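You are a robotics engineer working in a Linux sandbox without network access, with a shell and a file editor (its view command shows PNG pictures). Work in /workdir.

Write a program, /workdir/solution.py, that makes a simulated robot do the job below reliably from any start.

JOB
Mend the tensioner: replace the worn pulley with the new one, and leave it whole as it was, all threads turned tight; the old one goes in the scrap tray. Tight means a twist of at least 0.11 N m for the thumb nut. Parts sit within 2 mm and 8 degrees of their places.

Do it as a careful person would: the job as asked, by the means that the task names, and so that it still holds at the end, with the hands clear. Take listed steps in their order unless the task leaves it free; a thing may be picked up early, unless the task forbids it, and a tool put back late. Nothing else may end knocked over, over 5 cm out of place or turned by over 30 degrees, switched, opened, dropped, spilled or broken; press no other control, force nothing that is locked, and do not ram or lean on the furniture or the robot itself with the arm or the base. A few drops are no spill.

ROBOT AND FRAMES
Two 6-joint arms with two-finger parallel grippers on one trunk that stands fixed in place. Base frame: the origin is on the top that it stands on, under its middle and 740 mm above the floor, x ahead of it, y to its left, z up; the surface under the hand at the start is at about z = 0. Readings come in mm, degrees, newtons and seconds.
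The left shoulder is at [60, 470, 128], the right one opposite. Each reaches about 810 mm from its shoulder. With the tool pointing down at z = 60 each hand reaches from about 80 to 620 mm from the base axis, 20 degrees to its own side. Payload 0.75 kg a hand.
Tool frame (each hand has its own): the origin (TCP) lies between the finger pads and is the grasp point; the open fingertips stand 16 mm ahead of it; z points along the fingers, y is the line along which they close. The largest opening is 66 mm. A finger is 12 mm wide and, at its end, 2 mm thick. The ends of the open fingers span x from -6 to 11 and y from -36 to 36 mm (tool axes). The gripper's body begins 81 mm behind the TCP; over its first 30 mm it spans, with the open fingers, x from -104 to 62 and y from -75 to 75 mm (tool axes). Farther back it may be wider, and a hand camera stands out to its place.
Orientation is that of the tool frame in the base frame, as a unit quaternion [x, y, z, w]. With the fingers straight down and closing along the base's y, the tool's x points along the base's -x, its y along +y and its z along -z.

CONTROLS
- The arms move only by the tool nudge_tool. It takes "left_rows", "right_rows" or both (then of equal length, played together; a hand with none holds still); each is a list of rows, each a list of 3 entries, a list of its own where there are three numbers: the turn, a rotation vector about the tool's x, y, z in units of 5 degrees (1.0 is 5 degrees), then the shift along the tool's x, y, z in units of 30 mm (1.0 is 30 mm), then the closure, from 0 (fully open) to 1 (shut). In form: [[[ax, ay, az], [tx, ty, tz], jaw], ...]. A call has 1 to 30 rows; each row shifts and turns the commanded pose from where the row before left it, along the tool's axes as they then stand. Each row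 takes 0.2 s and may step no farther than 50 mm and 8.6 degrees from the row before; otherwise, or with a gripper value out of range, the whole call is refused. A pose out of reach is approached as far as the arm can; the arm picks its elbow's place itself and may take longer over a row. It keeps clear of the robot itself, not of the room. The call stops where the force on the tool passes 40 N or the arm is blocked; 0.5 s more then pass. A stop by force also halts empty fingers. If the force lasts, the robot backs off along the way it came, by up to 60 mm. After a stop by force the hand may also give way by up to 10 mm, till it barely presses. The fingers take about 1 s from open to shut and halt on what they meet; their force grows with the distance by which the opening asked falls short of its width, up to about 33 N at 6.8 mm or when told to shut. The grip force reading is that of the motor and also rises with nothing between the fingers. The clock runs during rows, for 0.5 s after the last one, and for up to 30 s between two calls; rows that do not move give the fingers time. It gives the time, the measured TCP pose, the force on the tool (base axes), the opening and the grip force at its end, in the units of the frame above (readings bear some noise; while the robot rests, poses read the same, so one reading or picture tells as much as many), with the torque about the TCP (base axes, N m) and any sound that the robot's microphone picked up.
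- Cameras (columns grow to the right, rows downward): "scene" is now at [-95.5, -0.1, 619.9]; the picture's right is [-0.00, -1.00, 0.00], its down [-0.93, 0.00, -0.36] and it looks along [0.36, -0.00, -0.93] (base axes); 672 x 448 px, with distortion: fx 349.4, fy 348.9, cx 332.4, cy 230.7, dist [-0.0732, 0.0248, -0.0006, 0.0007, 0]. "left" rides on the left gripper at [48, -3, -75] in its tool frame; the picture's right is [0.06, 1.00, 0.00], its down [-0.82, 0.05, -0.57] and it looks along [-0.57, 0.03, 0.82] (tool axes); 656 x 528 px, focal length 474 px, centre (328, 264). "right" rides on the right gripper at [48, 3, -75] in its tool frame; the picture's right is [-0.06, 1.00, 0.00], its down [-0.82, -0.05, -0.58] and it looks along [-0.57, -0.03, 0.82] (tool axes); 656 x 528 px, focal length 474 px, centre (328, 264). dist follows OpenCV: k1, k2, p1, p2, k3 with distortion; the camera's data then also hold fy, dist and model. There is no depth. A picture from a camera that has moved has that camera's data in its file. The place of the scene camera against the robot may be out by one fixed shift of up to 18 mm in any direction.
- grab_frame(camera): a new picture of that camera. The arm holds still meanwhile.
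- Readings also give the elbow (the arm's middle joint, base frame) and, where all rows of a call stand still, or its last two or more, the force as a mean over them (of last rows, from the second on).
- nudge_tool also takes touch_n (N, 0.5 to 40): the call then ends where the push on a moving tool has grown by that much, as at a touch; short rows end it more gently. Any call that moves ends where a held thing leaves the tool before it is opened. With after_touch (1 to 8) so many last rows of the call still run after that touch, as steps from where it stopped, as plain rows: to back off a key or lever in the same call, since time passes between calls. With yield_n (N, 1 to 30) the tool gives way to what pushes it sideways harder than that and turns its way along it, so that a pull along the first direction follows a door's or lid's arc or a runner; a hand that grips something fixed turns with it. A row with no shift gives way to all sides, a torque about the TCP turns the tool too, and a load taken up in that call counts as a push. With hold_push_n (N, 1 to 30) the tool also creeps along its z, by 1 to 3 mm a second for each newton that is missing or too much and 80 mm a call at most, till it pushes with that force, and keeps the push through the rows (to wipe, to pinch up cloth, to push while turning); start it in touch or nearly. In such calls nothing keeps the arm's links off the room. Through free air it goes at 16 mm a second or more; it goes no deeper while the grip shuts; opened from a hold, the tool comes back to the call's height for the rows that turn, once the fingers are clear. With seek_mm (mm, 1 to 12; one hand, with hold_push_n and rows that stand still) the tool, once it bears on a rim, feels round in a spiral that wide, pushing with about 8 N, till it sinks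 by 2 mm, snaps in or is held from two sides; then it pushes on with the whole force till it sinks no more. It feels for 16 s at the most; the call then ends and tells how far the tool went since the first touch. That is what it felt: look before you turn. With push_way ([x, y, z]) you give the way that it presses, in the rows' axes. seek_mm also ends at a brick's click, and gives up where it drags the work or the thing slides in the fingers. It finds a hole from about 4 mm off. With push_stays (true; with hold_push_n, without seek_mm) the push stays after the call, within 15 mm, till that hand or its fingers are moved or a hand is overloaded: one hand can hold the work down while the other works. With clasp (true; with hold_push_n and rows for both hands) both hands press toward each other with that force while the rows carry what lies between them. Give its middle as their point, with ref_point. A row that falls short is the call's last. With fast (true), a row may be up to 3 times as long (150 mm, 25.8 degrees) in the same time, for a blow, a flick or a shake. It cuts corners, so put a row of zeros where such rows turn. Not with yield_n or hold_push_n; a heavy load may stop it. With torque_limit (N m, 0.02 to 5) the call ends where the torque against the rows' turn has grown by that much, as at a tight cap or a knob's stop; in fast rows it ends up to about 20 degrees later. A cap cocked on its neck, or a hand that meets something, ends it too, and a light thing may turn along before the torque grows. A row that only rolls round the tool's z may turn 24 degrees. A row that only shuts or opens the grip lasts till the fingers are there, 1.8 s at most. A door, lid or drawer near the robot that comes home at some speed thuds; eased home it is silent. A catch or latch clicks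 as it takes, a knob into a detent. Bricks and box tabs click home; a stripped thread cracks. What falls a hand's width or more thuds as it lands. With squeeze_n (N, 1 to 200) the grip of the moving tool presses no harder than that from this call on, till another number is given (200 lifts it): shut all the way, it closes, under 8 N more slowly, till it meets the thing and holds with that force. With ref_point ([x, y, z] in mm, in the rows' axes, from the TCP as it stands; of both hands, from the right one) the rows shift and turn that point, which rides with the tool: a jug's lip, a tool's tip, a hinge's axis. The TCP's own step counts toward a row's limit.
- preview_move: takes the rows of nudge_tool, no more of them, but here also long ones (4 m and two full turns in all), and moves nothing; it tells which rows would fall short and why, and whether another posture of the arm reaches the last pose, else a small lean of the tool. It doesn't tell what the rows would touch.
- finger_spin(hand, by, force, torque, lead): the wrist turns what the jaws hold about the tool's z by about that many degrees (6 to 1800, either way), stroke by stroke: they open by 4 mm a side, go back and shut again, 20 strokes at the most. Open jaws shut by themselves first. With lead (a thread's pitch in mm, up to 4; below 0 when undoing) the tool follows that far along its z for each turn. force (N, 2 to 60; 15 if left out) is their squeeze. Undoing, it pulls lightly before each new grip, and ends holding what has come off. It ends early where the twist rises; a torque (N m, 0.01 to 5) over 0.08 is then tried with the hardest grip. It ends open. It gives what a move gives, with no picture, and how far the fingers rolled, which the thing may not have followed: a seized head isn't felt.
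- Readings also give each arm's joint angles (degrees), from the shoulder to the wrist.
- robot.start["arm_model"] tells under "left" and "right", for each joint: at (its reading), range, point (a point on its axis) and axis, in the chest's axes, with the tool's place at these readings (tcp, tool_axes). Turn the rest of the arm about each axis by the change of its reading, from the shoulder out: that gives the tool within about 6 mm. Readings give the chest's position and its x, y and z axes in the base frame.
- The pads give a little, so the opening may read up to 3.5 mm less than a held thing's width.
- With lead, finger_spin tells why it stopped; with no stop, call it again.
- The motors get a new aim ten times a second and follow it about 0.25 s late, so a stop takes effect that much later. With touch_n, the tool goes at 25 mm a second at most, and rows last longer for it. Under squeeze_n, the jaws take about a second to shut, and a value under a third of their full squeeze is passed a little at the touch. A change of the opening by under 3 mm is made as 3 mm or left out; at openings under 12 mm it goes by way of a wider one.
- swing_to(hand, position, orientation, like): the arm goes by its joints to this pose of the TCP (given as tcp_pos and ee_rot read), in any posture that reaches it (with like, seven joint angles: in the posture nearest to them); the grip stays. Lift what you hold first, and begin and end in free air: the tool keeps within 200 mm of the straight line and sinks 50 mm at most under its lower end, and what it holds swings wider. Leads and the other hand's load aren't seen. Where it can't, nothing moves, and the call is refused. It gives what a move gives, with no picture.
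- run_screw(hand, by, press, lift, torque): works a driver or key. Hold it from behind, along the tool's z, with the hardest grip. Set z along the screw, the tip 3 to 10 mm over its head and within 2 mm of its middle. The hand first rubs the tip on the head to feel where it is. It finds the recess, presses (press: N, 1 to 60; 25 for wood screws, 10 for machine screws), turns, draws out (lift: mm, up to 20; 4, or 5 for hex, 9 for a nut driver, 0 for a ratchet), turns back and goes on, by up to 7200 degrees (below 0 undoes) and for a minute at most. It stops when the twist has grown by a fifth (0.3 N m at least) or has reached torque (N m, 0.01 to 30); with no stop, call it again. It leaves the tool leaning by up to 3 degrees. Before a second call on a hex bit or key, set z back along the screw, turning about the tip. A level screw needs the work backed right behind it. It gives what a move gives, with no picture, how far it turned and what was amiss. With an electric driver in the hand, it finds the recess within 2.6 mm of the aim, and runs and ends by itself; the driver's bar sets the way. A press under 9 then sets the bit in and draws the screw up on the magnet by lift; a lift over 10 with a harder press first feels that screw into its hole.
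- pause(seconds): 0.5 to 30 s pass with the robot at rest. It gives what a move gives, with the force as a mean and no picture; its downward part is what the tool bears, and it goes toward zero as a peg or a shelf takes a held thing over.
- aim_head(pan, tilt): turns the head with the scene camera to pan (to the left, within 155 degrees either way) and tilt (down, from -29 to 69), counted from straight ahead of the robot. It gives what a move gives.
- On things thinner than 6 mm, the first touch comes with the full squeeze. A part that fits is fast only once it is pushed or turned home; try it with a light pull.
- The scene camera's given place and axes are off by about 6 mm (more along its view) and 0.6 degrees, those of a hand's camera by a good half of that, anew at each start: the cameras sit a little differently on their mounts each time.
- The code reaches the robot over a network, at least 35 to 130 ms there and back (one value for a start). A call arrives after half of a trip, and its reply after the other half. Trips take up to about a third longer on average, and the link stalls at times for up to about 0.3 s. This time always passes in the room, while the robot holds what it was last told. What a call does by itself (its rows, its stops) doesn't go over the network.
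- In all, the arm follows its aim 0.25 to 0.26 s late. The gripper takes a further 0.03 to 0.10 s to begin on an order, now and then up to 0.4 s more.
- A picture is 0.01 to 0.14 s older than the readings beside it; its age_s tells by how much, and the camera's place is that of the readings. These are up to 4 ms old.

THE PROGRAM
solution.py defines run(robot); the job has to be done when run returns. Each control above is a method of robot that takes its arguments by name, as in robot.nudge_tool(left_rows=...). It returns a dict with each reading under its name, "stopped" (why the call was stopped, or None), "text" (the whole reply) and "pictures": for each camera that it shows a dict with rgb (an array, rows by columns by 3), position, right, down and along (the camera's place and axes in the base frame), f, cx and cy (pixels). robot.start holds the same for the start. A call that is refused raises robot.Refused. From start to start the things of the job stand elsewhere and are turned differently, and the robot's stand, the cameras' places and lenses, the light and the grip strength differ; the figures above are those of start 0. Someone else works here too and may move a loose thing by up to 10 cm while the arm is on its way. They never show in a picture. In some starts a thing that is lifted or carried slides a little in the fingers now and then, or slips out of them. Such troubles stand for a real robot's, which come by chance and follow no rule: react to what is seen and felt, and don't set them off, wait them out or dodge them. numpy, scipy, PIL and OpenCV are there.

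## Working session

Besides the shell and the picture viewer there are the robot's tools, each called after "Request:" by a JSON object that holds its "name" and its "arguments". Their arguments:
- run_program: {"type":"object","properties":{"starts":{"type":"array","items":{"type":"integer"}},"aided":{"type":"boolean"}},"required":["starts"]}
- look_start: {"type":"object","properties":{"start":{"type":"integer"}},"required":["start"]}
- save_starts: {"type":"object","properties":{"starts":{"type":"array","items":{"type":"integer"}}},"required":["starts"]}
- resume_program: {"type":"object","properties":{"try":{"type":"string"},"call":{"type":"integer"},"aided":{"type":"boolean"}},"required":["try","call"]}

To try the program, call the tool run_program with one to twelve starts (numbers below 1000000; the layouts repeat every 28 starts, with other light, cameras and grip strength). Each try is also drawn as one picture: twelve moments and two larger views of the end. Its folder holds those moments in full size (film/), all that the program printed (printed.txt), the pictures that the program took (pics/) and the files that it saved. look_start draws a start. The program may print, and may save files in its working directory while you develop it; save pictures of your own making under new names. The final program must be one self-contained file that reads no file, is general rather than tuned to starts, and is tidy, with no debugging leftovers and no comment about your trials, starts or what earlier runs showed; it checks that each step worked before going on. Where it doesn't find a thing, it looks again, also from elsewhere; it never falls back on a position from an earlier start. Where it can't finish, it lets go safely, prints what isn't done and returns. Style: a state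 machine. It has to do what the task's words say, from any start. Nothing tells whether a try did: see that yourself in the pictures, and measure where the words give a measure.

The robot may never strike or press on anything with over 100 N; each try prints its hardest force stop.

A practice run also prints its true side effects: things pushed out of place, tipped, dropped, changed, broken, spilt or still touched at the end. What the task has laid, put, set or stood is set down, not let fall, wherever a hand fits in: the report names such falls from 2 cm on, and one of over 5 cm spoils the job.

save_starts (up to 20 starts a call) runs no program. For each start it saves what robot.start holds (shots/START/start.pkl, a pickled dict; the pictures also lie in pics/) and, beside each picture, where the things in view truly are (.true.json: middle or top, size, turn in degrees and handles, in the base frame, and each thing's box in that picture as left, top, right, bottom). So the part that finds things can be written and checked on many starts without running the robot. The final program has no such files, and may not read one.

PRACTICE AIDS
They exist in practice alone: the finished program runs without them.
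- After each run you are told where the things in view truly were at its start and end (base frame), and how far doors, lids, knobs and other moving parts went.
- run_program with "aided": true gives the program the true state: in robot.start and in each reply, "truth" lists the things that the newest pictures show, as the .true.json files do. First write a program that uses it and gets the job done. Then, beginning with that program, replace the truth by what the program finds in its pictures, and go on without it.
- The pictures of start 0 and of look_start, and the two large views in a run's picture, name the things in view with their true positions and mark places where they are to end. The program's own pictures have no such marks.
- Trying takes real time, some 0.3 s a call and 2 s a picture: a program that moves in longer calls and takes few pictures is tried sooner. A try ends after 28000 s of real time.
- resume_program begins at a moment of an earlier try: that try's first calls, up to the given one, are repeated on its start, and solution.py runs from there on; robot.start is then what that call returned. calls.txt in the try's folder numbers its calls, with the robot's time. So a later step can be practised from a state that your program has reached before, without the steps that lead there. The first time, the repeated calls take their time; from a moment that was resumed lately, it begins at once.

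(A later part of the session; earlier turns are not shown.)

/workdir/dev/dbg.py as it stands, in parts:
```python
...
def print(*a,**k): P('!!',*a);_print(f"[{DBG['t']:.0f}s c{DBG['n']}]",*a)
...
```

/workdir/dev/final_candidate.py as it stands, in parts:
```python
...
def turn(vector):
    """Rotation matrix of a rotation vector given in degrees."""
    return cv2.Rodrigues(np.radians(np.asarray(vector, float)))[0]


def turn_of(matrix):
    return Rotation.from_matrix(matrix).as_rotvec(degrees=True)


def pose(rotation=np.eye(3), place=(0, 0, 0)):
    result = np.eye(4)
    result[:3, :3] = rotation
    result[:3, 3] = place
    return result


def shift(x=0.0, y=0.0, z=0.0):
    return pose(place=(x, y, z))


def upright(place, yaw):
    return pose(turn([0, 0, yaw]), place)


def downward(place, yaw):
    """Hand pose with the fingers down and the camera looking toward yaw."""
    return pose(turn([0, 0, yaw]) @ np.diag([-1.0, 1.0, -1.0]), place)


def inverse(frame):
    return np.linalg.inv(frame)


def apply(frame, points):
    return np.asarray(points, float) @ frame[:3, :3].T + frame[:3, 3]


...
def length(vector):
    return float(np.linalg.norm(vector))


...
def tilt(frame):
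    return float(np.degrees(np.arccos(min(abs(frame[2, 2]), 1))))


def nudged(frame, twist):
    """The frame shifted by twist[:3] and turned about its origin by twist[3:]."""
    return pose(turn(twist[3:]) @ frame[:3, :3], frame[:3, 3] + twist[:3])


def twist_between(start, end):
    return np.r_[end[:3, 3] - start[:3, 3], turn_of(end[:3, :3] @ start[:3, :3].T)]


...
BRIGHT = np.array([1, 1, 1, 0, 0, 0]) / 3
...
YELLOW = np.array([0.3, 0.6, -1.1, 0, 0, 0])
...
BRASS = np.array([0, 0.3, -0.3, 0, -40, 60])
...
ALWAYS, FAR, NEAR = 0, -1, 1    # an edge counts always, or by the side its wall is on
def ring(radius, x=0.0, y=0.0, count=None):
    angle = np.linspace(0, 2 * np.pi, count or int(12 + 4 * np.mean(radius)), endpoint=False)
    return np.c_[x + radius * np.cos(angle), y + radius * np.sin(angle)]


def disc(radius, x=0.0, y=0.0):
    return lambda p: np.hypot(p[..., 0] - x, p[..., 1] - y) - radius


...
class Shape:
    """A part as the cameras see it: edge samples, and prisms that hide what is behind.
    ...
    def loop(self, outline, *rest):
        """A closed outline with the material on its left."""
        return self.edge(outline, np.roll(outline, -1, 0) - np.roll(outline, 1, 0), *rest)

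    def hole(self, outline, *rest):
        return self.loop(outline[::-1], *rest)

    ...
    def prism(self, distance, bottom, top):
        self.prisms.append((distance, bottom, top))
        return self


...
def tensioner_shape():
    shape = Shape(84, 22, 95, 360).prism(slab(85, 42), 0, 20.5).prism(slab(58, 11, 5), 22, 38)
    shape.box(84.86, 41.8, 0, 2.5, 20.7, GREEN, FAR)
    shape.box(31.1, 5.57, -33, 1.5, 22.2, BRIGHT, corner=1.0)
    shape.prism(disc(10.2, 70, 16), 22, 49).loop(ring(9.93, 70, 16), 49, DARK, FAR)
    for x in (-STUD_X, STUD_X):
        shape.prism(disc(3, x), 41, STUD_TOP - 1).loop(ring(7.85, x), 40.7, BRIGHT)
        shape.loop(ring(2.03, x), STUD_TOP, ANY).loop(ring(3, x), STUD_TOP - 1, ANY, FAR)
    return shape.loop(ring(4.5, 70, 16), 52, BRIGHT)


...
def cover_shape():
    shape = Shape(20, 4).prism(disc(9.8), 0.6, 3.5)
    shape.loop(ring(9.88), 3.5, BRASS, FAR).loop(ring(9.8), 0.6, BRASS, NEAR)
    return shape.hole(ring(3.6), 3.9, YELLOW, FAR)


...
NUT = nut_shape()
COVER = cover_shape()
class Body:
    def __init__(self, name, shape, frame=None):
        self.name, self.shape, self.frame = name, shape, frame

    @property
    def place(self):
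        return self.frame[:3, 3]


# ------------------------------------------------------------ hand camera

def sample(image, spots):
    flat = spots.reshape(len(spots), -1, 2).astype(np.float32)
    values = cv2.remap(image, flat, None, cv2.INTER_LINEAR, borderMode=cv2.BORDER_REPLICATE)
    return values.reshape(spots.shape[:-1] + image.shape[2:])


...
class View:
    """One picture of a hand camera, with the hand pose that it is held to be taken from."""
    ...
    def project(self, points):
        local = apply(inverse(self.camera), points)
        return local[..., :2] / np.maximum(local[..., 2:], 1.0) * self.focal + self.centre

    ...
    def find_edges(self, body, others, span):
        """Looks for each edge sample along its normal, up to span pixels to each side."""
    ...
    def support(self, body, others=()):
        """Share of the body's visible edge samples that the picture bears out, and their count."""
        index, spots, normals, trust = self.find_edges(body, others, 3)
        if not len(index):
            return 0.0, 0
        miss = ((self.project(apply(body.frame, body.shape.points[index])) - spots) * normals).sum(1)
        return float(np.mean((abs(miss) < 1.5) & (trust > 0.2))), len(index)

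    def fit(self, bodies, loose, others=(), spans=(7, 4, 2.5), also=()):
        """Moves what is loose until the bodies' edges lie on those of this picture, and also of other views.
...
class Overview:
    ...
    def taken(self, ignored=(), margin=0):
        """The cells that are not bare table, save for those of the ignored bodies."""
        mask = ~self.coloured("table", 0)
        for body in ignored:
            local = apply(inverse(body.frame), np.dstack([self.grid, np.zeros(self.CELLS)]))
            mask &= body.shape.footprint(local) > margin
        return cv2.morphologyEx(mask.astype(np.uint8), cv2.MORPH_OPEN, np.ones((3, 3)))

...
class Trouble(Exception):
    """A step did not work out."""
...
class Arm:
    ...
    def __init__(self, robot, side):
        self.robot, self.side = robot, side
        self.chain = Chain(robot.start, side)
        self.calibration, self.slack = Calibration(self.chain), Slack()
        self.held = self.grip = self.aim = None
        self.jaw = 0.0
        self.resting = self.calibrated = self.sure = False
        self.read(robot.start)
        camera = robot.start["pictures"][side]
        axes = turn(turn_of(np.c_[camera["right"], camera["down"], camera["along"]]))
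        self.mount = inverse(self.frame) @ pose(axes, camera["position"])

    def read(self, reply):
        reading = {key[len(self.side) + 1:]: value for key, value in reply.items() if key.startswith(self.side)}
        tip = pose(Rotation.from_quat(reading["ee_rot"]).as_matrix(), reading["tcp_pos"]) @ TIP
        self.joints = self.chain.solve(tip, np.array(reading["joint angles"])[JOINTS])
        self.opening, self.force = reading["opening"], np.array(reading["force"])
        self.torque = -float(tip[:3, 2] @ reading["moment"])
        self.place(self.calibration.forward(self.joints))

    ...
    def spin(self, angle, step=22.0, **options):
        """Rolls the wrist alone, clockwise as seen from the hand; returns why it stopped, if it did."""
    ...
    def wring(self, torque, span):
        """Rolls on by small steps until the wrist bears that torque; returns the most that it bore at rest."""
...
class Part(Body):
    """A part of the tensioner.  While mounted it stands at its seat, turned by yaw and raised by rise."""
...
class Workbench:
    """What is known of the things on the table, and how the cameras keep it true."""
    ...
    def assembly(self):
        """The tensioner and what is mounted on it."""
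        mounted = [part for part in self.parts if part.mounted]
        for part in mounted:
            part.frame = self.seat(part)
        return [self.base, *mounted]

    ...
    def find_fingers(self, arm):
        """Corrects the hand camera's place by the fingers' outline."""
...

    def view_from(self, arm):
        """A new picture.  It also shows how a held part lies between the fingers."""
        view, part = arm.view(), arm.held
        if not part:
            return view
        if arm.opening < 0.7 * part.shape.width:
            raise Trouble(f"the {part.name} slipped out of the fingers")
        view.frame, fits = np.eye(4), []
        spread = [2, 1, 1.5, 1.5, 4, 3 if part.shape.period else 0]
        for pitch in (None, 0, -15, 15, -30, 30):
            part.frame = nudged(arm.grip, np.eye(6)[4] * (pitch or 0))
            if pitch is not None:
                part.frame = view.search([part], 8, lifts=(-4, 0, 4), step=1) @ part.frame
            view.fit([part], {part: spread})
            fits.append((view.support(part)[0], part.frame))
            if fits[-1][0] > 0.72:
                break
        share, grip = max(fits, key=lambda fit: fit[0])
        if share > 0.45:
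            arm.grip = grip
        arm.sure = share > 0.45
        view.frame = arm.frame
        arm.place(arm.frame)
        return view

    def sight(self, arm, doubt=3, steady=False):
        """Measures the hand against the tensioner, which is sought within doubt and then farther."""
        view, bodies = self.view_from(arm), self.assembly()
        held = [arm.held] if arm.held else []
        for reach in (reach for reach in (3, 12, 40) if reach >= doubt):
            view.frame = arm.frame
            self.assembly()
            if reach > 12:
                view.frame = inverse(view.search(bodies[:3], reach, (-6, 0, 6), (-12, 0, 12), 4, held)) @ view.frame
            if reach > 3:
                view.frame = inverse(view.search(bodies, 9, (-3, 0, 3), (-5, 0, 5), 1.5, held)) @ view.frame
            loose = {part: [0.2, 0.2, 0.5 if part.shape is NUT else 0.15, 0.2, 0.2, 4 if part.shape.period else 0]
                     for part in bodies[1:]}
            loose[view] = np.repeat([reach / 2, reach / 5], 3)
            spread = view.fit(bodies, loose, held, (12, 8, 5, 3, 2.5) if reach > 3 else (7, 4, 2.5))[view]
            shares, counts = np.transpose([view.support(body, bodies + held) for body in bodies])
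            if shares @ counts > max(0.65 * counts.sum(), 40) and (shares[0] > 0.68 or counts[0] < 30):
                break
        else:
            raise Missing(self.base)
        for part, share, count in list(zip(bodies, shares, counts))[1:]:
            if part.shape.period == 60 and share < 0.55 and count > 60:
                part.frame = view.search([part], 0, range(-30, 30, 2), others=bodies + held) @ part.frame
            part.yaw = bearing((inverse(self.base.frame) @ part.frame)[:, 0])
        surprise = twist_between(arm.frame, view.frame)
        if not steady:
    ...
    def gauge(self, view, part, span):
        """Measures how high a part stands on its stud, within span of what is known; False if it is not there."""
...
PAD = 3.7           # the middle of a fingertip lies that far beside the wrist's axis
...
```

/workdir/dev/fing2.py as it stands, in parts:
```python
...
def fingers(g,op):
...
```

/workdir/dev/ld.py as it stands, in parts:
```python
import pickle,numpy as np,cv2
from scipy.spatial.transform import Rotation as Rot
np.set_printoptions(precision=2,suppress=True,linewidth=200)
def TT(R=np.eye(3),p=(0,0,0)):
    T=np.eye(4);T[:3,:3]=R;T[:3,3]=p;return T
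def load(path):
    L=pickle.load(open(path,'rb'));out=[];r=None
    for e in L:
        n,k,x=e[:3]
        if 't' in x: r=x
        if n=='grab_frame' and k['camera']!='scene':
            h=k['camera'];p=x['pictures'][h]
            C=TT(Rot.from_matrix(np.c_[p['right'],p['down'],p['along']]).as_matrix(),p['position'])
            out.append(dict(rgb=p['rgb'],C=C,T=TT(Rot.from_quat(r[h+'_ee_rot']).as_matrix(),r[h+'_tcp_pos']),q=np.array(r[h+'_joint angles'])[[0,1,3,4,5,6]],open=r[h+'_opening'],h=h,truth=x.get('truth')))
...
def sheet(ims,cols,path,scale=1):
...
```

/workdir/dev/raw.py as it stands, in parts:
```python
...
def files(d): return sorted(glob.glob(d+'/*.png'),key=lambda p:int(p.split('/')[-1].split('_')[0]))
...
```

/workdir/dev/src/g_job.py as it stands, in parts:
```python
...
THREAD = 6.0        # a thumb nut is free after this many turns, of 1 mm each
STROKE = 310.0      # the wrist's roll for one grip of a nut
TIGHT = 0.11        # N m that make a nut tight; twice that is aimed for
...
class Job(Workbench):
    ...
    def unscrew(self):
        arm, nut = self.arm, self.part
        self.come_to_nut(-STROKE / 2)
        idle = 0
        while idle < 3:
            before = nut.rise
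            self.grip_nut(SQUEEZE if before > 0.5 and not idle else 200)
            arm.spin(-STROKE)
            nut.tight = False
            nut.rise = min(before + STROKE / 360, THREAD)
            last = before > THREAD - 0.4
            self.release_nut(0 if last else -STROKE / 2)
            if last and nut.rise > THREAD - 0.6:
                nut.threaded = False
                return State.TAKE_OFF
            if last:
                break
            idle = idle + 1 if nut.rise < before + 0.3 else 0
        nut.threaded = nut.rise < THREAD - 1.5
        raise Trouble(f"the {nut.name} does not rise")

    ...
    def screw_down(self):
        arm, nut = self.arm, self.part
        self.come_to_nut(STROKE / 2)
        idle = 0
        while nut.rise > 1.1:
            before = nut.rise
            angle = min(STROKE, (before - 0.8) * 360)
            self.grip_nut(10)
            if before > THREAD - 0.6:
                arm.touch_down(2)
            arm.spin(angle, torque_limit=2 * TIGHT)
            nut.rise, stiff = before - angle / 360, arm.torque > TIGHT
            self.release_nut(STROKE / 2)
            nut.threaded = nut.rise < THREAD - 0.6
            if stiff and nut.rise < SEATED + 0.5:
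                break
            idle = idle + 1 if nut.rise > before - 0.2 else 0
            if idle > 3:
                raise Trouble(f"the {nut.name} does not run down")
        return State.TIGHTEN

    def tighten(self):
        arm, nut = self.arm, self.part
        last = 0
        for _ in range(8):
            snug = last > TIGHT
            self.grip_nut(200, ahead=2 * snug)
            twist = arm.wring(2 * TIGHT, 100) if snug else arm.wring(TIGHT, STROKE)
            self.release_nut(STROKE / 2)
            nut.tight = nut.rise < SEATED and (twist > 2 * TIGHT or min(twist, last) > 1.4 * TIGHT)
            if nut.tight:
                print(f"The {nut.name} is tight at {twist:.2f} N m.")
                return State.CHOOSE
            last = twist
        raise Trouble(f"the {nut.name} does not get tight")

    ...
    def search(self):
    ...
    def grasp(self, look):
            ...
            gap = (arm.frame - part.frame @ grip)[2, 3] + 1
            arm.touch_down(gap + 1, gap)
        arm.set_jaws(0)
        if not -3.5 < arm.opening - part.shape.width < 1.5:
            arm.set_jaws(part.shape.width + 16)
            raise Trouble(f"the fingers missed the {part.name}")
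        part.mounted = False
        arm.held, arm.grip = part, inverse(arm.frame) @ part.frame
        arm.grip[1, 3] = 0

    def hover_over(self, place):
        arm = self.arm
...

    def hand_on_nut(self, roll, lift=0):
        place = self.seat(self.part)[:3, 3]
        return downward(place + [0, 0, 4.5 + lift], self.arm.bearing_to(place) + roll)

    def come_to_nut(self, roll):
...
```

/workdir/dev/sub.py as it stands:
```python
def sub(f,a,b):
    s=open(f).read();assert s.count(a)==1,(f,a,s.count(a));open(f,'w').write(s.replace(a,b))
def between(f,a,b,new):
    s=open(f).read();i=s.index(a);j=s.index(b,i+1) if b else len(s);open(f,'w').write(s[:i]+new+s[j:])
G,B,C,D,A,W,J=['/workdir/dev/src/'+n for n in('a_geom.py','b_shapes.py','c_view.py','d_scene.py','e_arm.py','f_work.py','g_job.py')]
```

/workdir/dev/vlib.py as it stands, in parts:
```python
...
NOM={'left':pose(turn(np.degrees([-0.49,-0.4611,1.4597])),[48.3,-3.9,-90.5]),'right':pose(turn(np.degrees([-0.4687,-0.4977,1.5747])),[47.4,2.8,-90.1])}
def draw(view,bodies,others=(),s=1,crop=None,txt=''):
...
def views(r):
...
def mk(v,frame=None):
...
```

View /tmp/a.png

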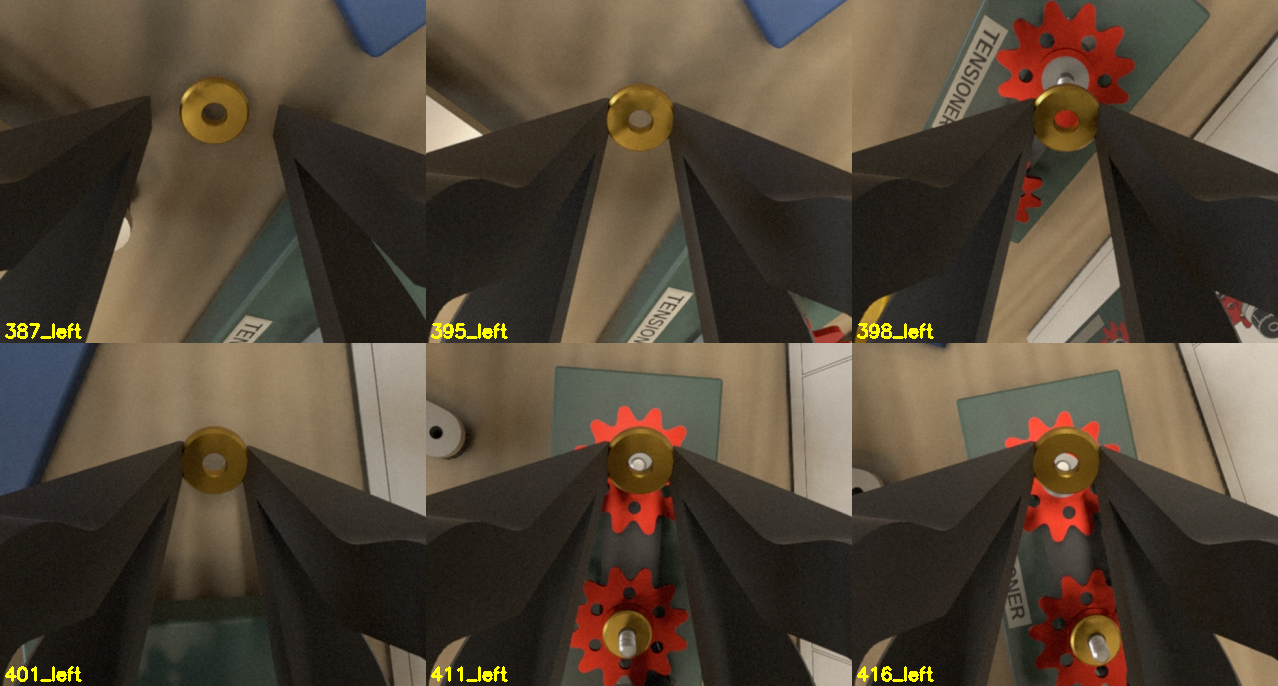

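```bash
cd /workdir/dev; cat > rp.py <<'EOF'
# offline replay helpers for pictures of final-build runs (no readings)
from vlib import *
import json,raw
np.set_printoptions(precision=2,suppress=True,linewidth=200)
def picture(f): return dict(json.load(open(f[:-3]+'json')),rgb=cv2.imread(f)[:,:,::-1])
def cam(p): return pose(turn(turn_of(np.c_[p['right'],p['down'],p['along']])),p['position'])
class FArm:
    def __init__(s,side): s.side=side;s.mount=NOM[side];s.frame=np.eye(4);s.held=None;s.opening=66.1;s.sure=False
    def view(s,masked=True): s.last=View(picture(s.file),s.frame,s.mount,s.opening if masked else None);return s.last
    def place(s,f): pass
def arm_of(d,side):
    a=FArm(side);F=[f for f in raw.files(d) if side in f and '/000' not in f];a.file=F[0];print('fingers',Workbench.find_fingers(None,a),twist_between(NOM[side],a.mount));return a,{int(f.split('/')[-1].split('_')[0]):f for f in F}
EOF
cat > /tmp/t.py <<'EOF'
import sys;sys.path.insert(0,'/workdir/dev')
from rp import *
a,F=arm_of('keep/302','left');p=Part('cover',COVER,0,0);a.held=p;a.opening=17.5
a.grip=inverse(downward((0,0,.5),0)@shift(x=-PAD));ims=[]
_s=View.support
def sup(s,b,o=()):
    r=_s(s,b,o);print('   ',np.array(r),b.frame[:3,3],round(tilt(b.frame),1));return r
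View.support=sup
for k in (395,398,401,411,416,421,427):
    a.file=F[k];print(k);Workbench.view_from(None,a);p.frame=a.grip;ims.append(draw(a.last,[p],s=2,crop=(250,410,100,260),txt=str(k)))
sheet(ims,4,'/tmp/a.png')
EOF
python3 /tmp/t.py
```

```text
fingers True [-6.13  0.74  8.26 -0.21 -0.17 -0.4 ]
395
    [ 1. 43.] [3.46 0.01 0.96] 0.7
398
    [ 0.6 43. ] [ 3.33 -0.01  1.18] 1.0
    [ 0.6 43. ] [ 3.33 -0.01  1.18] 1.0
    [ 0.64 42.  ] [ 1.32 -0.1   4.79] 15.1
    [ 0.59 41.  ] [ 5.63 -0.17 -3.44] 10.6
    [ 0.68 41.  ] [ 0.58 -0.17  4.94] 30.6
    [ 0.36 44.  ] [1.57 0.02 0.62] 26.5
401
    [ 0.78 41.  ] [0.76 0.19 4.66] 31.6
411
    [ 0.86 42.  ] [1.1  0.22 3.84] 35.1
416
    [ 0.86 43.  ] [0.93 0.16 4.26] 38.0
421
    [ 0.88 43.  ] [0.84 0.11 4.37] 39.2
427
    [ 0.79 43.  ] [0.67 0.07 4.7 ] 39.3
```

View /tmp/a.png

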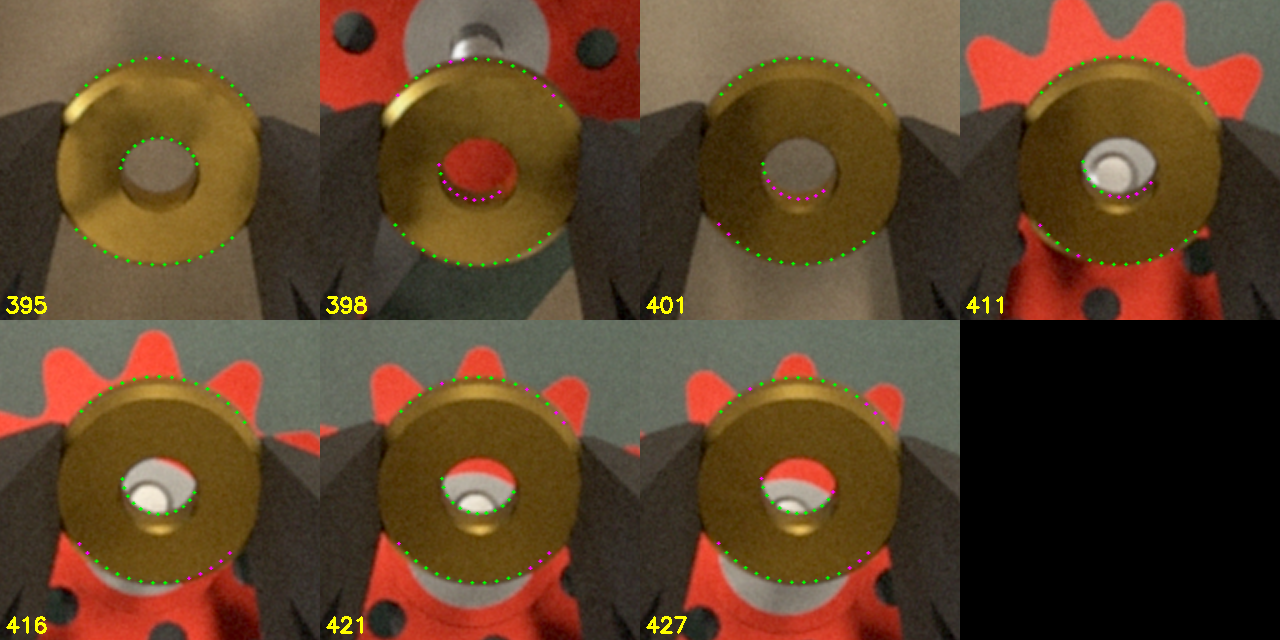

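```bash
cd /workdir/dev; ls keep/305/*.png | sed 's/.*\///;s/.png//' | sort -n | tail -28 | tr '\n' ' '; python3 raw.py keep/305 -23,-22,-21,-20,-18,-16,-14,-1 4 0.48
```

```text
690_scene 694_right 696_right 704_right 712_scene 716_right 718_right 725_scene 729_right 731_right 738_scene 742_right 744_right 751_scene 755_right 757_right 764_right 770_right 775_right 783_scene 787_right 789_right 796_scene 800_right 802_right 809_scene 813_right 815_right 
```

View /tmp/a.png

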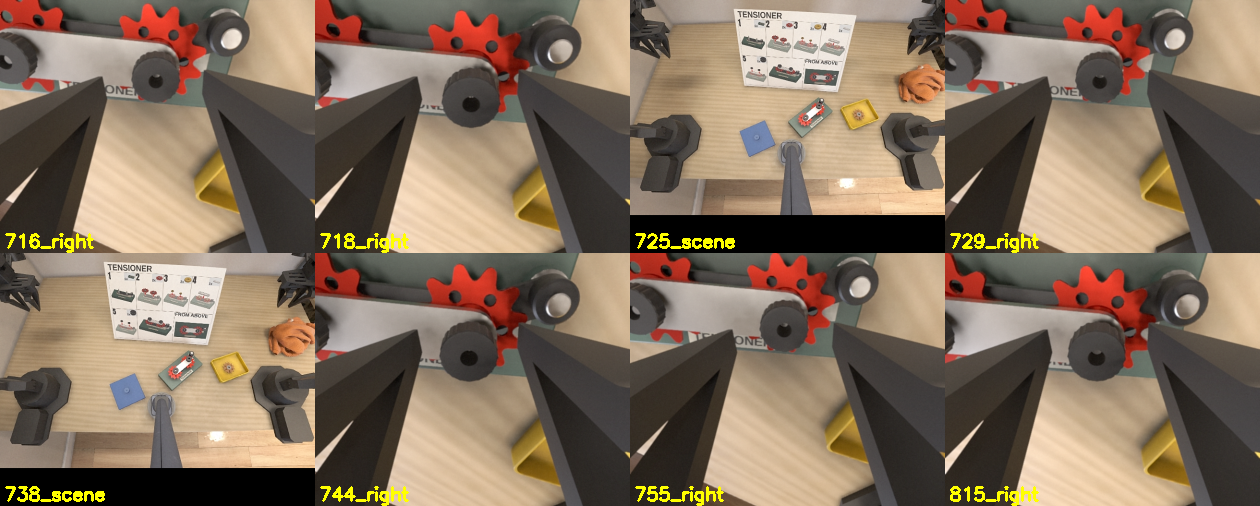

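```bash
cd /workdir/dev; cat >> rp.py <<'EOF'
class FCal:
    def doubt_anchor(s,*a): pass
    def update(s,j,m,sp,anchor): return anchor
def bench(x,y,yaw,off=()):
    global Arm
    import vlib
    A=vlib.Arm;vlib.Arm=lambda *a:None;w=Workbench(None);vlib.Arm=A
    w.base.frame=upright((x,y,0),yaw);w.worn.mounted=False;w.spare.mounted=True
    return w
def place_by_reading(a,f,first):
    # hand pose from the picture's camera data
    a.file=f;a.frame=cam(picture(f))@inverse(NOM[a.side]);a.calibration=FCal();a.joints=None
EOF
cat > /tmp/t.py <<'EOF'
import sys;sys.path.insert(0,'/workdir/dev')
from rp import *
a,F=arm_of('keep/305','right');w=bench(147,-80,-50);w.nuts[1].rise=4;a.opening=38;ims=[]
_s=View.support
def sup(s,b,o=()):
    r=_s(s,b,o);print(f'{b.name[:6]}:{r[0]:.2f}/{r[1]}',end=' ' if b.name!='other bearing cover' else '\n');return r
View.support=sup
corr=np.eye(4)
for k in (716,718,729,731,770,775):
    place_by_reading(a,F[k],0);f0=a.frame;a.frame=corr@f0;print(k)
    try: w.sight(a,40 if k==716 else 3);corr=a.last.frame@inverse(f0);w.gauge(a.last,w.nuts[1],6);print(w.nuts[1].rise)
    except Missing as e: print(e)
    if k in(716,718,775): ims.append(draw(a.last,w.assembly(),s=1,crop=(0,656,0,300),txt=str(k)))
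sheet(ims[1:],2,'/tmp/a.png')
EOF
python3 /tmp/t.py
```

```text
fingers True [-5.56  0.98  8.35 -0.07 -0.36  0.11]
716
tensio:0.80/125 good p:1.00/122 new pu:0.98/57 side p:1.00/68 first :0.73/48 second:0.85/80 bearin:0.00/0 other :0.00/0Traceback (most recent call last):
    m, n = a.shape[-2:]
    ^^^^
ValueError: not enough values to unpack (expected 2, got 0)

During handling of the above exception, another exception occurred:

Traceback (most recent call last):
  File "/tmp/t.py", line 11, in <module>
    try: w.sight(a,40 if k==716 else 3);corr=a.last.frame@inverse(f0);w.gauge(a.last,w.nuts[1],6);print(w.nuts[1].rise)
                                                                      ~~~~~~~^^^^^^^^^^^^^^^^^^^^
  File "/workdir/dev/src/f_work.py", line 180, in gauge
    probe.frame = view.search([probe], 0, yaws, lifts, 0.5, others) @ probe.frame
                  ~~~~~~~~~~~^^^^^^^^^^^^^^^^^^^^^^^^^^^^^^^^^^^^^^
  File "/workdir/dev/src/c_view.py", line 209, in search
    scores = sum(view.match(bodies, moves, blur, others) for view in (self, *also))
  File "/workdir/dev/src/c_view.py", line 209, in <genexpr>
    scores = sum(view.match(bodies, moves, blur, others) for view in (self, *also))
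                 ~~~~~~~~~~^^^^^^^^^^^^^^^^^^^^^^^^^^^^^
  File "/workdir/dev/src/c_view.py", line 182, in match
    shape, index = body.shape, self.facing(body, [*bodies, *others])
                               ~~~~~~~~~~~^^^^^^^^^^^^^^^^^^^^^^^^^^
  File "/workdir/dev/src/c_view.py", line 101, in facing
    hidden = self.hidden(apply(body.frame, shape.points), bodies, body)
  File "/workdir/dev/src/c_view.py", line 85, in hidden
    into = inverse(body.frame)
  File "/workdir/dev/src/a_geom.py", line 49, in inverse
    return np.linalg.inv(frame)
           ~~~~~~~~~~~~~^^^^^^^
numpy.linalg.LinAlgError: 0-dimensional array given. Array must be at least two-dimensional
```

View /tmp/a.png

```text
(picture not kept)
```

```bash
cd /workdir/dev; sed -i 's/w.spare.mounted=True$/w.spare.mounted=True;w.worn.frame=w.tray.frame=w.board.frame=shift(0,900,0)/' rp.py; python3 /tmp/t.py 2>&1 | tail -30
```

```text
fingers True [-5.56  0.98  8.35 -0.07 -0.36  0.11]
716
tensio:0.80/125 good p:1.00/122 new pu:0.98/57 side p:1.00/68 first :0.73/48 second:0.85/80 bearin:0.00/0 other :0.00/0
second:0.84/80 4.809892036275251
718
tensio:0.67/90 good p:0.99/102 new pu:0.86/29 side p:1.00/47 first :0.71/14 second:0.86/81 bearin:0.00/0 other :0.00/0
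tensio:0.67/90 good p:0.99/102 new pu:0.86/29 side p:1.00/47 first :0.71/14 second:0.86/81 bearin:0.00/0 other :0.00/0
tensio:0.67/90 good p:0.99/102 new pu:0.90/29 side p:1.00/47 first :0.71/14 second:0.86/81 bearin:0.00/0 other :0.00/0
the tensioner is not in sight
729
tensio:0.78/122 good p:1.00/124 new pu:1.00/58 side p:0.97/67 first :0.72/46 second:0.82/80 bearin:0.00/0 other :0.00/0
second:0.82/80 4.889953711231797
731
tensio:0.67/90 good p:0.97/107 new pu:0.86/29 side p:1.00/47 first :0.64/14 second:0.91/80 bearin:0.00/0 other :0.00/0
tensio:0.67/90 good p:0.97/107 new pu:0.86/29 side p:1.00/47 first :0.64/14 second:0.91/80 bearin:0.00/0 other :0.00/0
tensio:0.67/90 good p:0.97/107 new pu:0.86/29 side p:1.00/47 first :0.64/14 second:0.91/80 bearin:0.00/0 other :0.00/0
the tensioner is not in sight
770
tensio:0.66/91 good p:0.96/103 new pu:0.87/30 side p:1.00/47 first :0.64/14 second:0.86/80 bearin:0.00/0 other :0.00/0
tensio:0.66/91 good p:0.96/103 new pu:0.87/30 side p:1.00/47 first :0.64/14 second:0.86/80 bearin:0.00/0 other :0.00/0
tensio:0.66/91 good p:0.96/103 new pu:0.87/30 side p:1.00/47 first :0.64/14 second:0.86/80 bearin:0.00/0 other :0.00/0
the tensioner is not in sight
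775
tensio:0.72/90 good p:0.96/104 new pu:0.90/29 side p:0.98/48 first :0.77/13 second:0.28/80 bearin:0.00/0 other :0.00/0
second:0.84/80 2.5036140147072956
```

View /tmp/a.png

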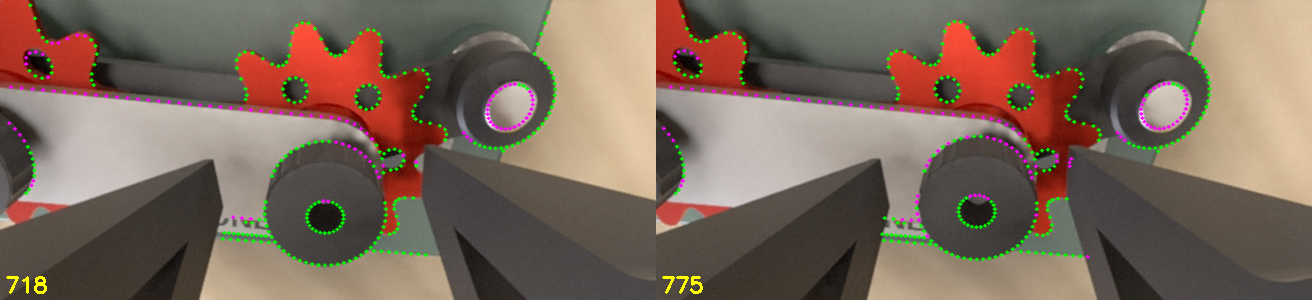

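```bash
cd /workdir/dev; cat > margins.py <<'EOF'
import re,glob,sys,collections,numpy as np
np.set_printoptions(precision=2,suppress=True,linewidth=200)
S=collections.defaultdict(list)
for f in sorted(sum((glob.glob(f'../runs/{g}_*/log.txt') for g in sys.argv[1:]),[])):
    r=f.split('/')[2].split('start')[1]
    for l in open(f):
        if 'FAIL' in l: continue
        m=[(a.strip(),float(b),int(c)) for a,b,c in re.findall(r' ([a-z][a-z ]{5}):([\d.]+)/(\d+)',l)]
        if '  sight' in l:
            if 'held' in l: S['held '+m[0][0]].append((m[0][1],r));m=m[1:]
            n=sum(c for _,_,c in m);S['sight all'].append((sum(b*c for _,b,c in m)/n,r));S['sight count'].append((n,r))
            if m[0][0]=='tensio' and m[0][2]>=30: S['sight base'].append((m[0][1],r))
        elif '  locate' in l: k=l.split('locate ')[1][:6];x=[x for x in m if x[0]==k.strip()][0];S['locate '+k].append((x[1],r))
        elif '  gauge' in l and 'True' in l: S['gauge '+l.split('gauge ')[1][:6]].append((float(re.findall(r'\[\s*([\d.]+)',l)[-1]),r))
for k in sorted(S):
    v=sorted(S[k]);print(f'{k:14}{len(v):5}',np.percentile([a for a,_ in v],[1,5,50]),' '.join(f'{a:.2f}@{r}' for a,r in v[:5]))
EOF
python3 margins.py 027 028 029 030; ls ../runs/030_start200/pics | wc -l
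```

```text
gauge bearin    131 [0.58 0.7  0.9 ] 0.51@61 0.57@61 0.61@201 0.63@61 0.67@201
gauge first     997 [0.75 0.79 0.89] 0.70@50 0.70@66 0.71@58 0.71@71 0.72@206
gauge new pu     42 [0.98 0.98 1.  ] 0.98@203 0.98@61 0.98@81 0.99@201 0.99@58
gauge second    983 [0.62 0.71 0.85] 0.55@206 0.55@61 0.56@61 0.57@206 0.57@66
gauge side p    155 [0.86 0.91 0.99] 0.85@70 0.86@66 0.86@77 0.87@77 0.89@49
gauge worn p     86 [0.58 0.59 0.78] 0.56@68 0.58@78 0.59@51 0.59@56 0.59@59
held bearin     279 [0.7  0.74 0.91] 0.65@58 0.69@63 0.70@81 0.70@81 0.71@61
held first      236 [0.73 0.82 0.98] 0.73@200 0.73@200 0.73@200 0.73@200 0.73@200
held new pu     218 [0.72 0.76 0.82] 0.70@49 0.72@208 0.72@49 0.72@49 0.72@77
held second     226 [0.71 0.75 0.9 ] 0.68@75 0.70@200 0.71@205 0.72@200 0.72@51
held side p     329 [0.82 0.84 0.97] 0.77@70 0.81@206 0.81@72 0.82@206 0.82@61
held worn p      43 [0.51 0.53 0.67] 0.50@68 0.53@59 0.53@72 0.55@201 0.55@61
locate bearin   177 [0.78 0.86 0.97] 0.75@58 0.76@53 0.78@53 0.78@76 0.80@58
locate first    191 [0.8  0.9  0.99] 0.75@200 0.76@200 0.80@200 0.82@200 0.84@200
locate new pu   135 [0.89 0.92 1.  ] 0.87@64 0.89@203 0.90@200 0.90@49 0.90@78
locate scrap    126 [0.97 0.99 1.  ] 0.95@75 0.97@53 0.98@49 0.98@68 0.98@72
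locate second   170 [0.94 0.95 1.  ] 0.93@79 0.94@200 0.94@208 0.94@51 0.94@51
locate side p   174 [0.92 0.96 1.  ] 0.89@73 0.91@75 0.92@72 0.93@68 0.93@72
locate worn p   113 [0.73 0.83 0.94] 0.72@205 0.72@206 0.79@205 0.82@205 0.83@205
sight all      4092 [0.84 0.87 0.94] 0.68@79 0.69@202 0.71@203 0.77@78 0.79@81
sight base     4092 [0.8  0.86 0.97] 0.70@81 0.71@81 0.71@81 0.71@81 0.73@81
sight count    4092 [156. 208. 404.] 124.00@78 127.00@64 129.00@48 131.00@77 132.00@55
330
```

```bash
cd /workdir/dev; cat > /tmp/pin.py <<'EOF'
import sys;sys.path.insert(0,'/workdir/dev')
from vlib import *
from scipy.optimize import least_squares
np.set_printoptions(precision=2,suppress=True,linewidth=200)
VS=[]
for s in (200,201,202,203,204,206,208,209):
    for i,v in list(views(f'030_start{s}').items())[::2]:
        if 'tensioner' in v['seen']:
            w=mk(v,np.eye(4));T=v['seen']['tensioner']['rel'];p=w.project(apply(T,[[70,16,52]]))
            if sample(w.free,p)[0]>.9: VS.append((w,T,[Body('',NUT,b['rel']) for k,b in v['seen'].items() if 'nut' in k]))
print(len(VS))
def model(r,z,side): return Shape(9,3).loop(ring(r,70,16,30),z,BRIGHT,side)
for side,x in ((FAR,[4.6,52]),(NEAR,[4.9,50])):
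    for it in range(3):
        D=[(w,T,*w.find_edges(Body('',model(*x,side),T),o,4)) for w,T,o in VS]
        def res(x):
            P=model(*x,side).points
            return np.concatenate([((w.project(apply(T,P[i]))-u)*n).sum(1)[t>.5] for w,T,i,u,n,t in D if len(i)])
        x=least_squares(res,x,loss='cauchy').x;r=res(x)
    print(side,x,np.mean(abs(r)<1.5),np.mean(abs(res([4.5,52]))<1.5),len(r))
EOF
python3 /tmp/pin.py
cat > /tmp/hole.py <<'EOF'
import sys;sys.path.insert(0,'/workdir/dev')
from rp import *
VS=[]
for s in (200,201,202,203,204,205,206,208,209):
    for i,v in views(f'030_start{s}').items():
        b=v['seen'].get('bearing cover')
        if b and b['sup'][1]>30 and b['sup'][0]>.55: VS.append((mk(v,np.eye(4)),b['rel'],v['opening']<22,f'{s}.{i}'))
a,F=arm_of('keep/302','left');a.opening=17.5
for k in (395,398,401,411,416,421,427): a.file=F[k];VS.append((a.view(),inverse(downward((0,0,1),0)@shift(x=-3.4)),True,f'302.{k}'))
def cov(wt,r):
    shape = Shape(20, 4).prism(disc(9.8), 0.6, 3.5)
    shape.loop(ring(9.88), 3.5, BRASS, FAR).loop(ring(9.8), 0.6, BRASS, NEAR)
    return shape.hole(ring(r), 3.9, wt, FAR)
for name,wt in (('Y',YELLOW),('B',BRASS),('YB',(YELLOW+BRASS)/2),('Y2B',YELLOW/2+BRASS)):
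  for r in (3.6,3.5,3.4):
    out=[]
    for w,T,h,tag in VS:
        b=Body('',cov(wt,r),T);w.fit([b],{b:[2,1,1.5,1.5,4,0] if h else [3,3,.3,.6,.6,0]});i,u,n,t=w.find_edges(b,(),3);m=((w.project(apply(b.frame,b.shape.points[i]))-u)*n).sum(1);hole=np.hypot(*b.shape.points[i,:2].T)<5
        out.append((w.support(b)[0],h,np.mean((abs(m[hole])<1.5)&(t[hole]>.2)) if hole.any() else 1,np.median(m[hole]) if hole.any() else 0,tilt(b.frame)))
    o=np.array(out);H=o[:,1]>0;print(name,r,'held',H.sum(),np.percentile(o[H,0],[0,5,20,50]),'hole',np.percentile(o[H,2],[0,5,20]),np.percentile(o[H,3],[10,50,90]),'free',np.percentile(o[~H,0],[0,5,20,50]))
EOF
python3 /tmp/hole.py
```

```text
208
-1 [ 4.64 52.84] 0.9799933311103701 0.405135045015005 2999
1 [ 4.63 51.98] 0.9185633001422475 0.8922475106685633 2812
fingers True [-6.13  0.74  8.26 -0.21 -0.17 -0.4 ]
Y 3.6 held 77 [0.6  0.77 0.88 0.94] hole [0.   0.42 0.92] [-0.22  0.01  0.29] free [0.56 0.72 0.89 0.95]
Y 3.5 held 77 [0.6  0.78 0.88 0.93] hole [0.   0.47 0.91] [-0.    0.16  0.56] free [0.57 0.75 0.88 0.95]
Y 3.4 held 77 [0.6  0.76 0.88 0.93] hole [0.   0.32 0.75] [0.13 0.39 1.12] free [0.56 0.73 0.85 0.95]
B 3.6 held 77 [0.72 0.83 0.89 0.95] hole [0.67 0.75 0.92] [-0.5  -0.1   0.17] free [0.59 0.72 0.79 0.92]
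B 3.5 held 77 [0.74 0.81 0.89 0.95] hole [0.54 0.67 0.92] [-0.29  0.07  0.38] free [0.56 0.75 0.81 0.94]
B 3.4 held 77 [0.75 0.79 0.87 0.93] hole [0.42 0.58 0.83] [-0.05  0.29  0.66] free [0.57 0.78 0.84 0.94]
YB 3.6 held 77 [0.72 0.82 0.91 0.95] hole [0.67 0.75 0.92] [-0.47 -0.09  0.13] free [0.6  0.7  0.81 0.94]
YB 3.5 held 77 [0.74 0.83 0.91 0.95] hole [0.69 0.82 1.  ] [-0.22  0.11  0.39] free [0.58 0.74 0.84 0.94]
YB 3.4 held 77 [0.77 0.81 0.89 0.95] hole [0.5  0.67 0.91] [-0.02  0.33  0.64] free [0.56 0.76 0.86 0.94]
Y2B 3.6 held 77 [0.7  0.83 0.91 0.95] hole [0.67 0.75 0.92] [-0.48 -0.06  0.14] free [0.57 0.7  0.81 0.92]
Y2B 3.5 held 77 [0.74 0.83 0.91 0.95] hole [0.62 0.75 0.92] [-0.23  0.09  0.4 ] free [0.58 0.72 0.82 0.94]
Y2B 3.4 held 77 [0.77 0.81 0.89 0.95] hole [0.58 0.67 0.85] [-0.06  0.3   0.64] free [0.59 0.78 0.87 0.95]
```

```bash
cd /workdir/dev; python3 - <<'EOF'
from sub import *
sub(B,'''    return shape.loop(ring(4.5, 70, 16), 52, BRIGHT)
''','''    return shape.loop(ring(4.64, 70, 16), 52.85, BRIGHT, FAR).loop(ring(4.64, 70, 16), 52, BRIGHT, NEAR)
''')
sub(B,'''    return shape.hole(ring(3.6), 3.9, YELLOW, FAR)
''','''    return shape.hole(ring(3.5), 3.9, (YELLOW + BRASS) / 2, FAR)
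''')
between(W,'''    def view_from(self, arm):''','''    def sight(self''','''    def view_from(self, arm):
        """A new picture.  It also shows how a held part lies between the fingers.

        Of two poses that fit about equally well, the one nearer to the first grip is taken.
        """
        view, part = arm.view(), arm.held
        if not part:
            return view
        if arm.opening < 0.7 * part.shape.width:
            raise Trouble(f"the {part.name} slipped out of the fingers")
        view.frame, fits = np.eye(4), []
        spread = [2, 1, 1.5, 1.5, 4, 3 if part.shape.period else 0]
        for pitch in (None, 0, -15, 15, -30, 30):
            part.frame = arm.grip
            if pitch is not None:
                part.frame = pose(turn([0, pitch, 0]) @ arm.first_grip[:3, :3], arm.grip[:3, 3])
                part.frame = view.search([part], 8, lifts=(-4, 0, 4), step=1) @ part.frame
            view.fit([part], {part: spread})
            share, slip = view.support(part)[0], twist_between(arm.first_grip, part.frame)
            fits.append((share - length(slip[:3]) / 80 - length(slip[3:5]) / 200, share, part.frame))
            if fits[-1][0] > 0.68:
                break
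        _, share, grip = max(fits, key=lambda fit: fit[0])
        arm.sure = share > 0.45
        if arm.sure:
            arm.grip = grip
        view.frame = arm.frame
        arm.place(arm.frame)
        return view

''')
sub(A,"self.held = self.grip = self.aim = None","self.held = self.grip = self.first_grip = self.aim = None")
sub(J,'''        arm.grip[1, 3] = 0
''','''        arm.grip[1, 3] = 0
        arm.first_grip = arm.grip
''')
sub(W,'''            if shares @ counts > max(0.65 * counts.sum(), 40) and (shares[0] > 0.68 or counts[0] < 30):
''','''            overall = shares @ counts / max(counts.sum(), 60)
            if overall > 0.65 and (shares[0] > min(0.68, 1.4 - overall) or counts[0] < 30):
''')
s=open(J).read()
s=s.replace('''        self.come_to_nut(-STROKE / 2)
''','''        self.come_to_nut(-self.stroke / 2)
''').replace('arm.spin(-STROKE)','arm.spin(-self.stroke)').replace('before + STROKE / 360','before + self.stroke / 360').replace('else -STROKE / 2','else -self.stroke / 2').replace('nut(STROKE / 2)','nut(self.stroke / 2)').replace('min(STROKE, ','min(self.stroke, ').replace('wring(TIGHT, STROKE)','wring(TIGHT, self.stroke)')
open(J,'w').write(s)
sub(J,'''    def hand_on_nut(self, roll, lift=0):
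''','''    @property
    def stroke(self):
        """The roll for one grip of a nut.  It changes after a trouble, so that the camera looks from elsewhere."""
        return STROKE - 36 * (self.troubles[self.part] % 3)

    def hand_on_nut(self, roll, lift=0):
''')
sub(J,"# the wrist's roll for one grip of a nut","# the wrist rolls that far at most")
EOF
grep -n "STROKE\|stroke" src/g_job.py; grep -h "gauge bearing" ../runs/02[789]_*/log.txt ../runs/030_*/log.txt | sed 's/.*rise \([-0-9.]*\).*/\1/' | sort -n | awk '{a[NR]=$1}END{print a[1],a[2],a[int(NR*.1)],a[int(NR/2)],a[int(NR*.9)],a[NR-5],a[NR-4],a[NR-3],a[NR-2],a[NR-1],a[NR]}'
cat > /tmp/t2.py <<'EOF'
import sys;sys.path.insert(0,'/workdir/dev')
from rp import *
a,F=arm_of('keep/302','left');p=Part('cover',COVER,0,0);a.held=p;a.opening=17.5
a.first_grip=inverse(downward((0,0,.5),0)@shift(x=-PAD))
for g in (a.first_grip,nudged(a.first_grip,np.array([-2.8,0,3.8,0,30,0])),nudged(a.first_grip,np.array([-2.8,0,3.8,0,-30,0])),nudged(a.first_grip,np.array([2.2,0,-4,0,10,0])),nudged(a.first_grip,np.array([2.2,0,-4,0,-10,0]))):
    a.grip=g
    for k in (398,401,411,416,427):
        a.file=F[k];Workbench.view_from(None,a);p.frame=a.grip;print(k,a.grip[[0,2],3],round(tilt(a.grip)),round(a.last.support(p)[0],2),end=' | ')
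    print()
EOF
python3 /tmp/t2.py; python3 /tmp/t.py 2>&1 | grep tensio | cut -c1-60
```

```text
4:STROKE = 310.0      # the wrist rolls that far at most
113:        self.come_to_nut(-self.stroke / 2)
118:            arm.spin(-self.stroke)
120:            nut.rise = min(before + self.stroke / 360, THREAD)
122:            self.release_nut(0 if last else -self.stroke / 2)
227:        self.come_to_nut(self.stroke / 2)
231:            angle = min(self.stroke, (before - 0.8) * 360)
237:            self.release_nut(self.stroke / 2)
252:            twist = arm.wring(2 * TIGHT, 100) if snug else arm.wring(TIGHT, self.stroke)
253:            self.release_nut(self.stroke / 2)
469:    def stroke(self):
471:        return STROKE - 36 * (self.troubles[self.part] % 3)
501:        """Opens, rolls back for the next stroke and measures the nut's height."""
-0.88 -0.73 -0.50 0.00 0.38 0.92 0.95 0.96 1.07 1.21 1.75
fingers True [-6.13  0.74  8.26 -0.21 -0.17 -0.4 ]
398 [3.2  1.44] 0 0.88 | 401 [2.74 2.55] 3 1.0 | 411 [2.77 2.41] 5 0.93 | 416 [2.97 2.26] 2 0.98 | 427 [2.94 2.41] 1 0.95 | 
398 [2.53 2.73] 2 0.88 | 401 [2.58 2.83] 3 1.0 | 411 [2.73 2.47] 5 0.93 | 416 [2.97 2.28] 3 0.98 | 427 [2.93 2.43] 1 0.95 | 
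398 [2.53 2.73] 2 0.88 | 401 [2.58 2.83] 3 1.0 | 411 [2.73 2.47] 5 0.93 | 416 [2.97 2.28] 3 0.98 | 427 [2.93 2.43] 1 0.95 | 
398 [3.21 1.42] 0 0.88 | 401 [2.73 2.56] 3 1.0 | 411 [2.76 2.42] 5 0.93 | 416 [2.98 2.25] 2 0.98 | 427 [2.94 2.41] 1 0.95 | 
398 [3.9  0.07] 1 0.86 | 401 [2.89 2.27] 2 1.0 | 411 [2.83 2.28] 5 0.93 | 416 [3.   2.19] 2 0.98 | 427 [2.95 2.38] 1 0.95 | 
tensio:0.91/125 good p:1.00/122 new pu:0.98/57 side p:1.00/6
tensio:0.82/90 good p:0.99/102 new pu:0.90/29 side p:1.00/47
tensio:0.90/122 good p:1.00/124 new pu:1.00/58 side p:0.97/6
tensio:0.80/90 good p:0.97/107 new pu:0.86/29 side p:1.00/47
tensio:0.80/91 good p:0.96/103 new pu:0.87/30 side p:1.00/47
tensio:0.82/92 good p:0.96/104 new pu:0.90/29 side p:0.98/47
```

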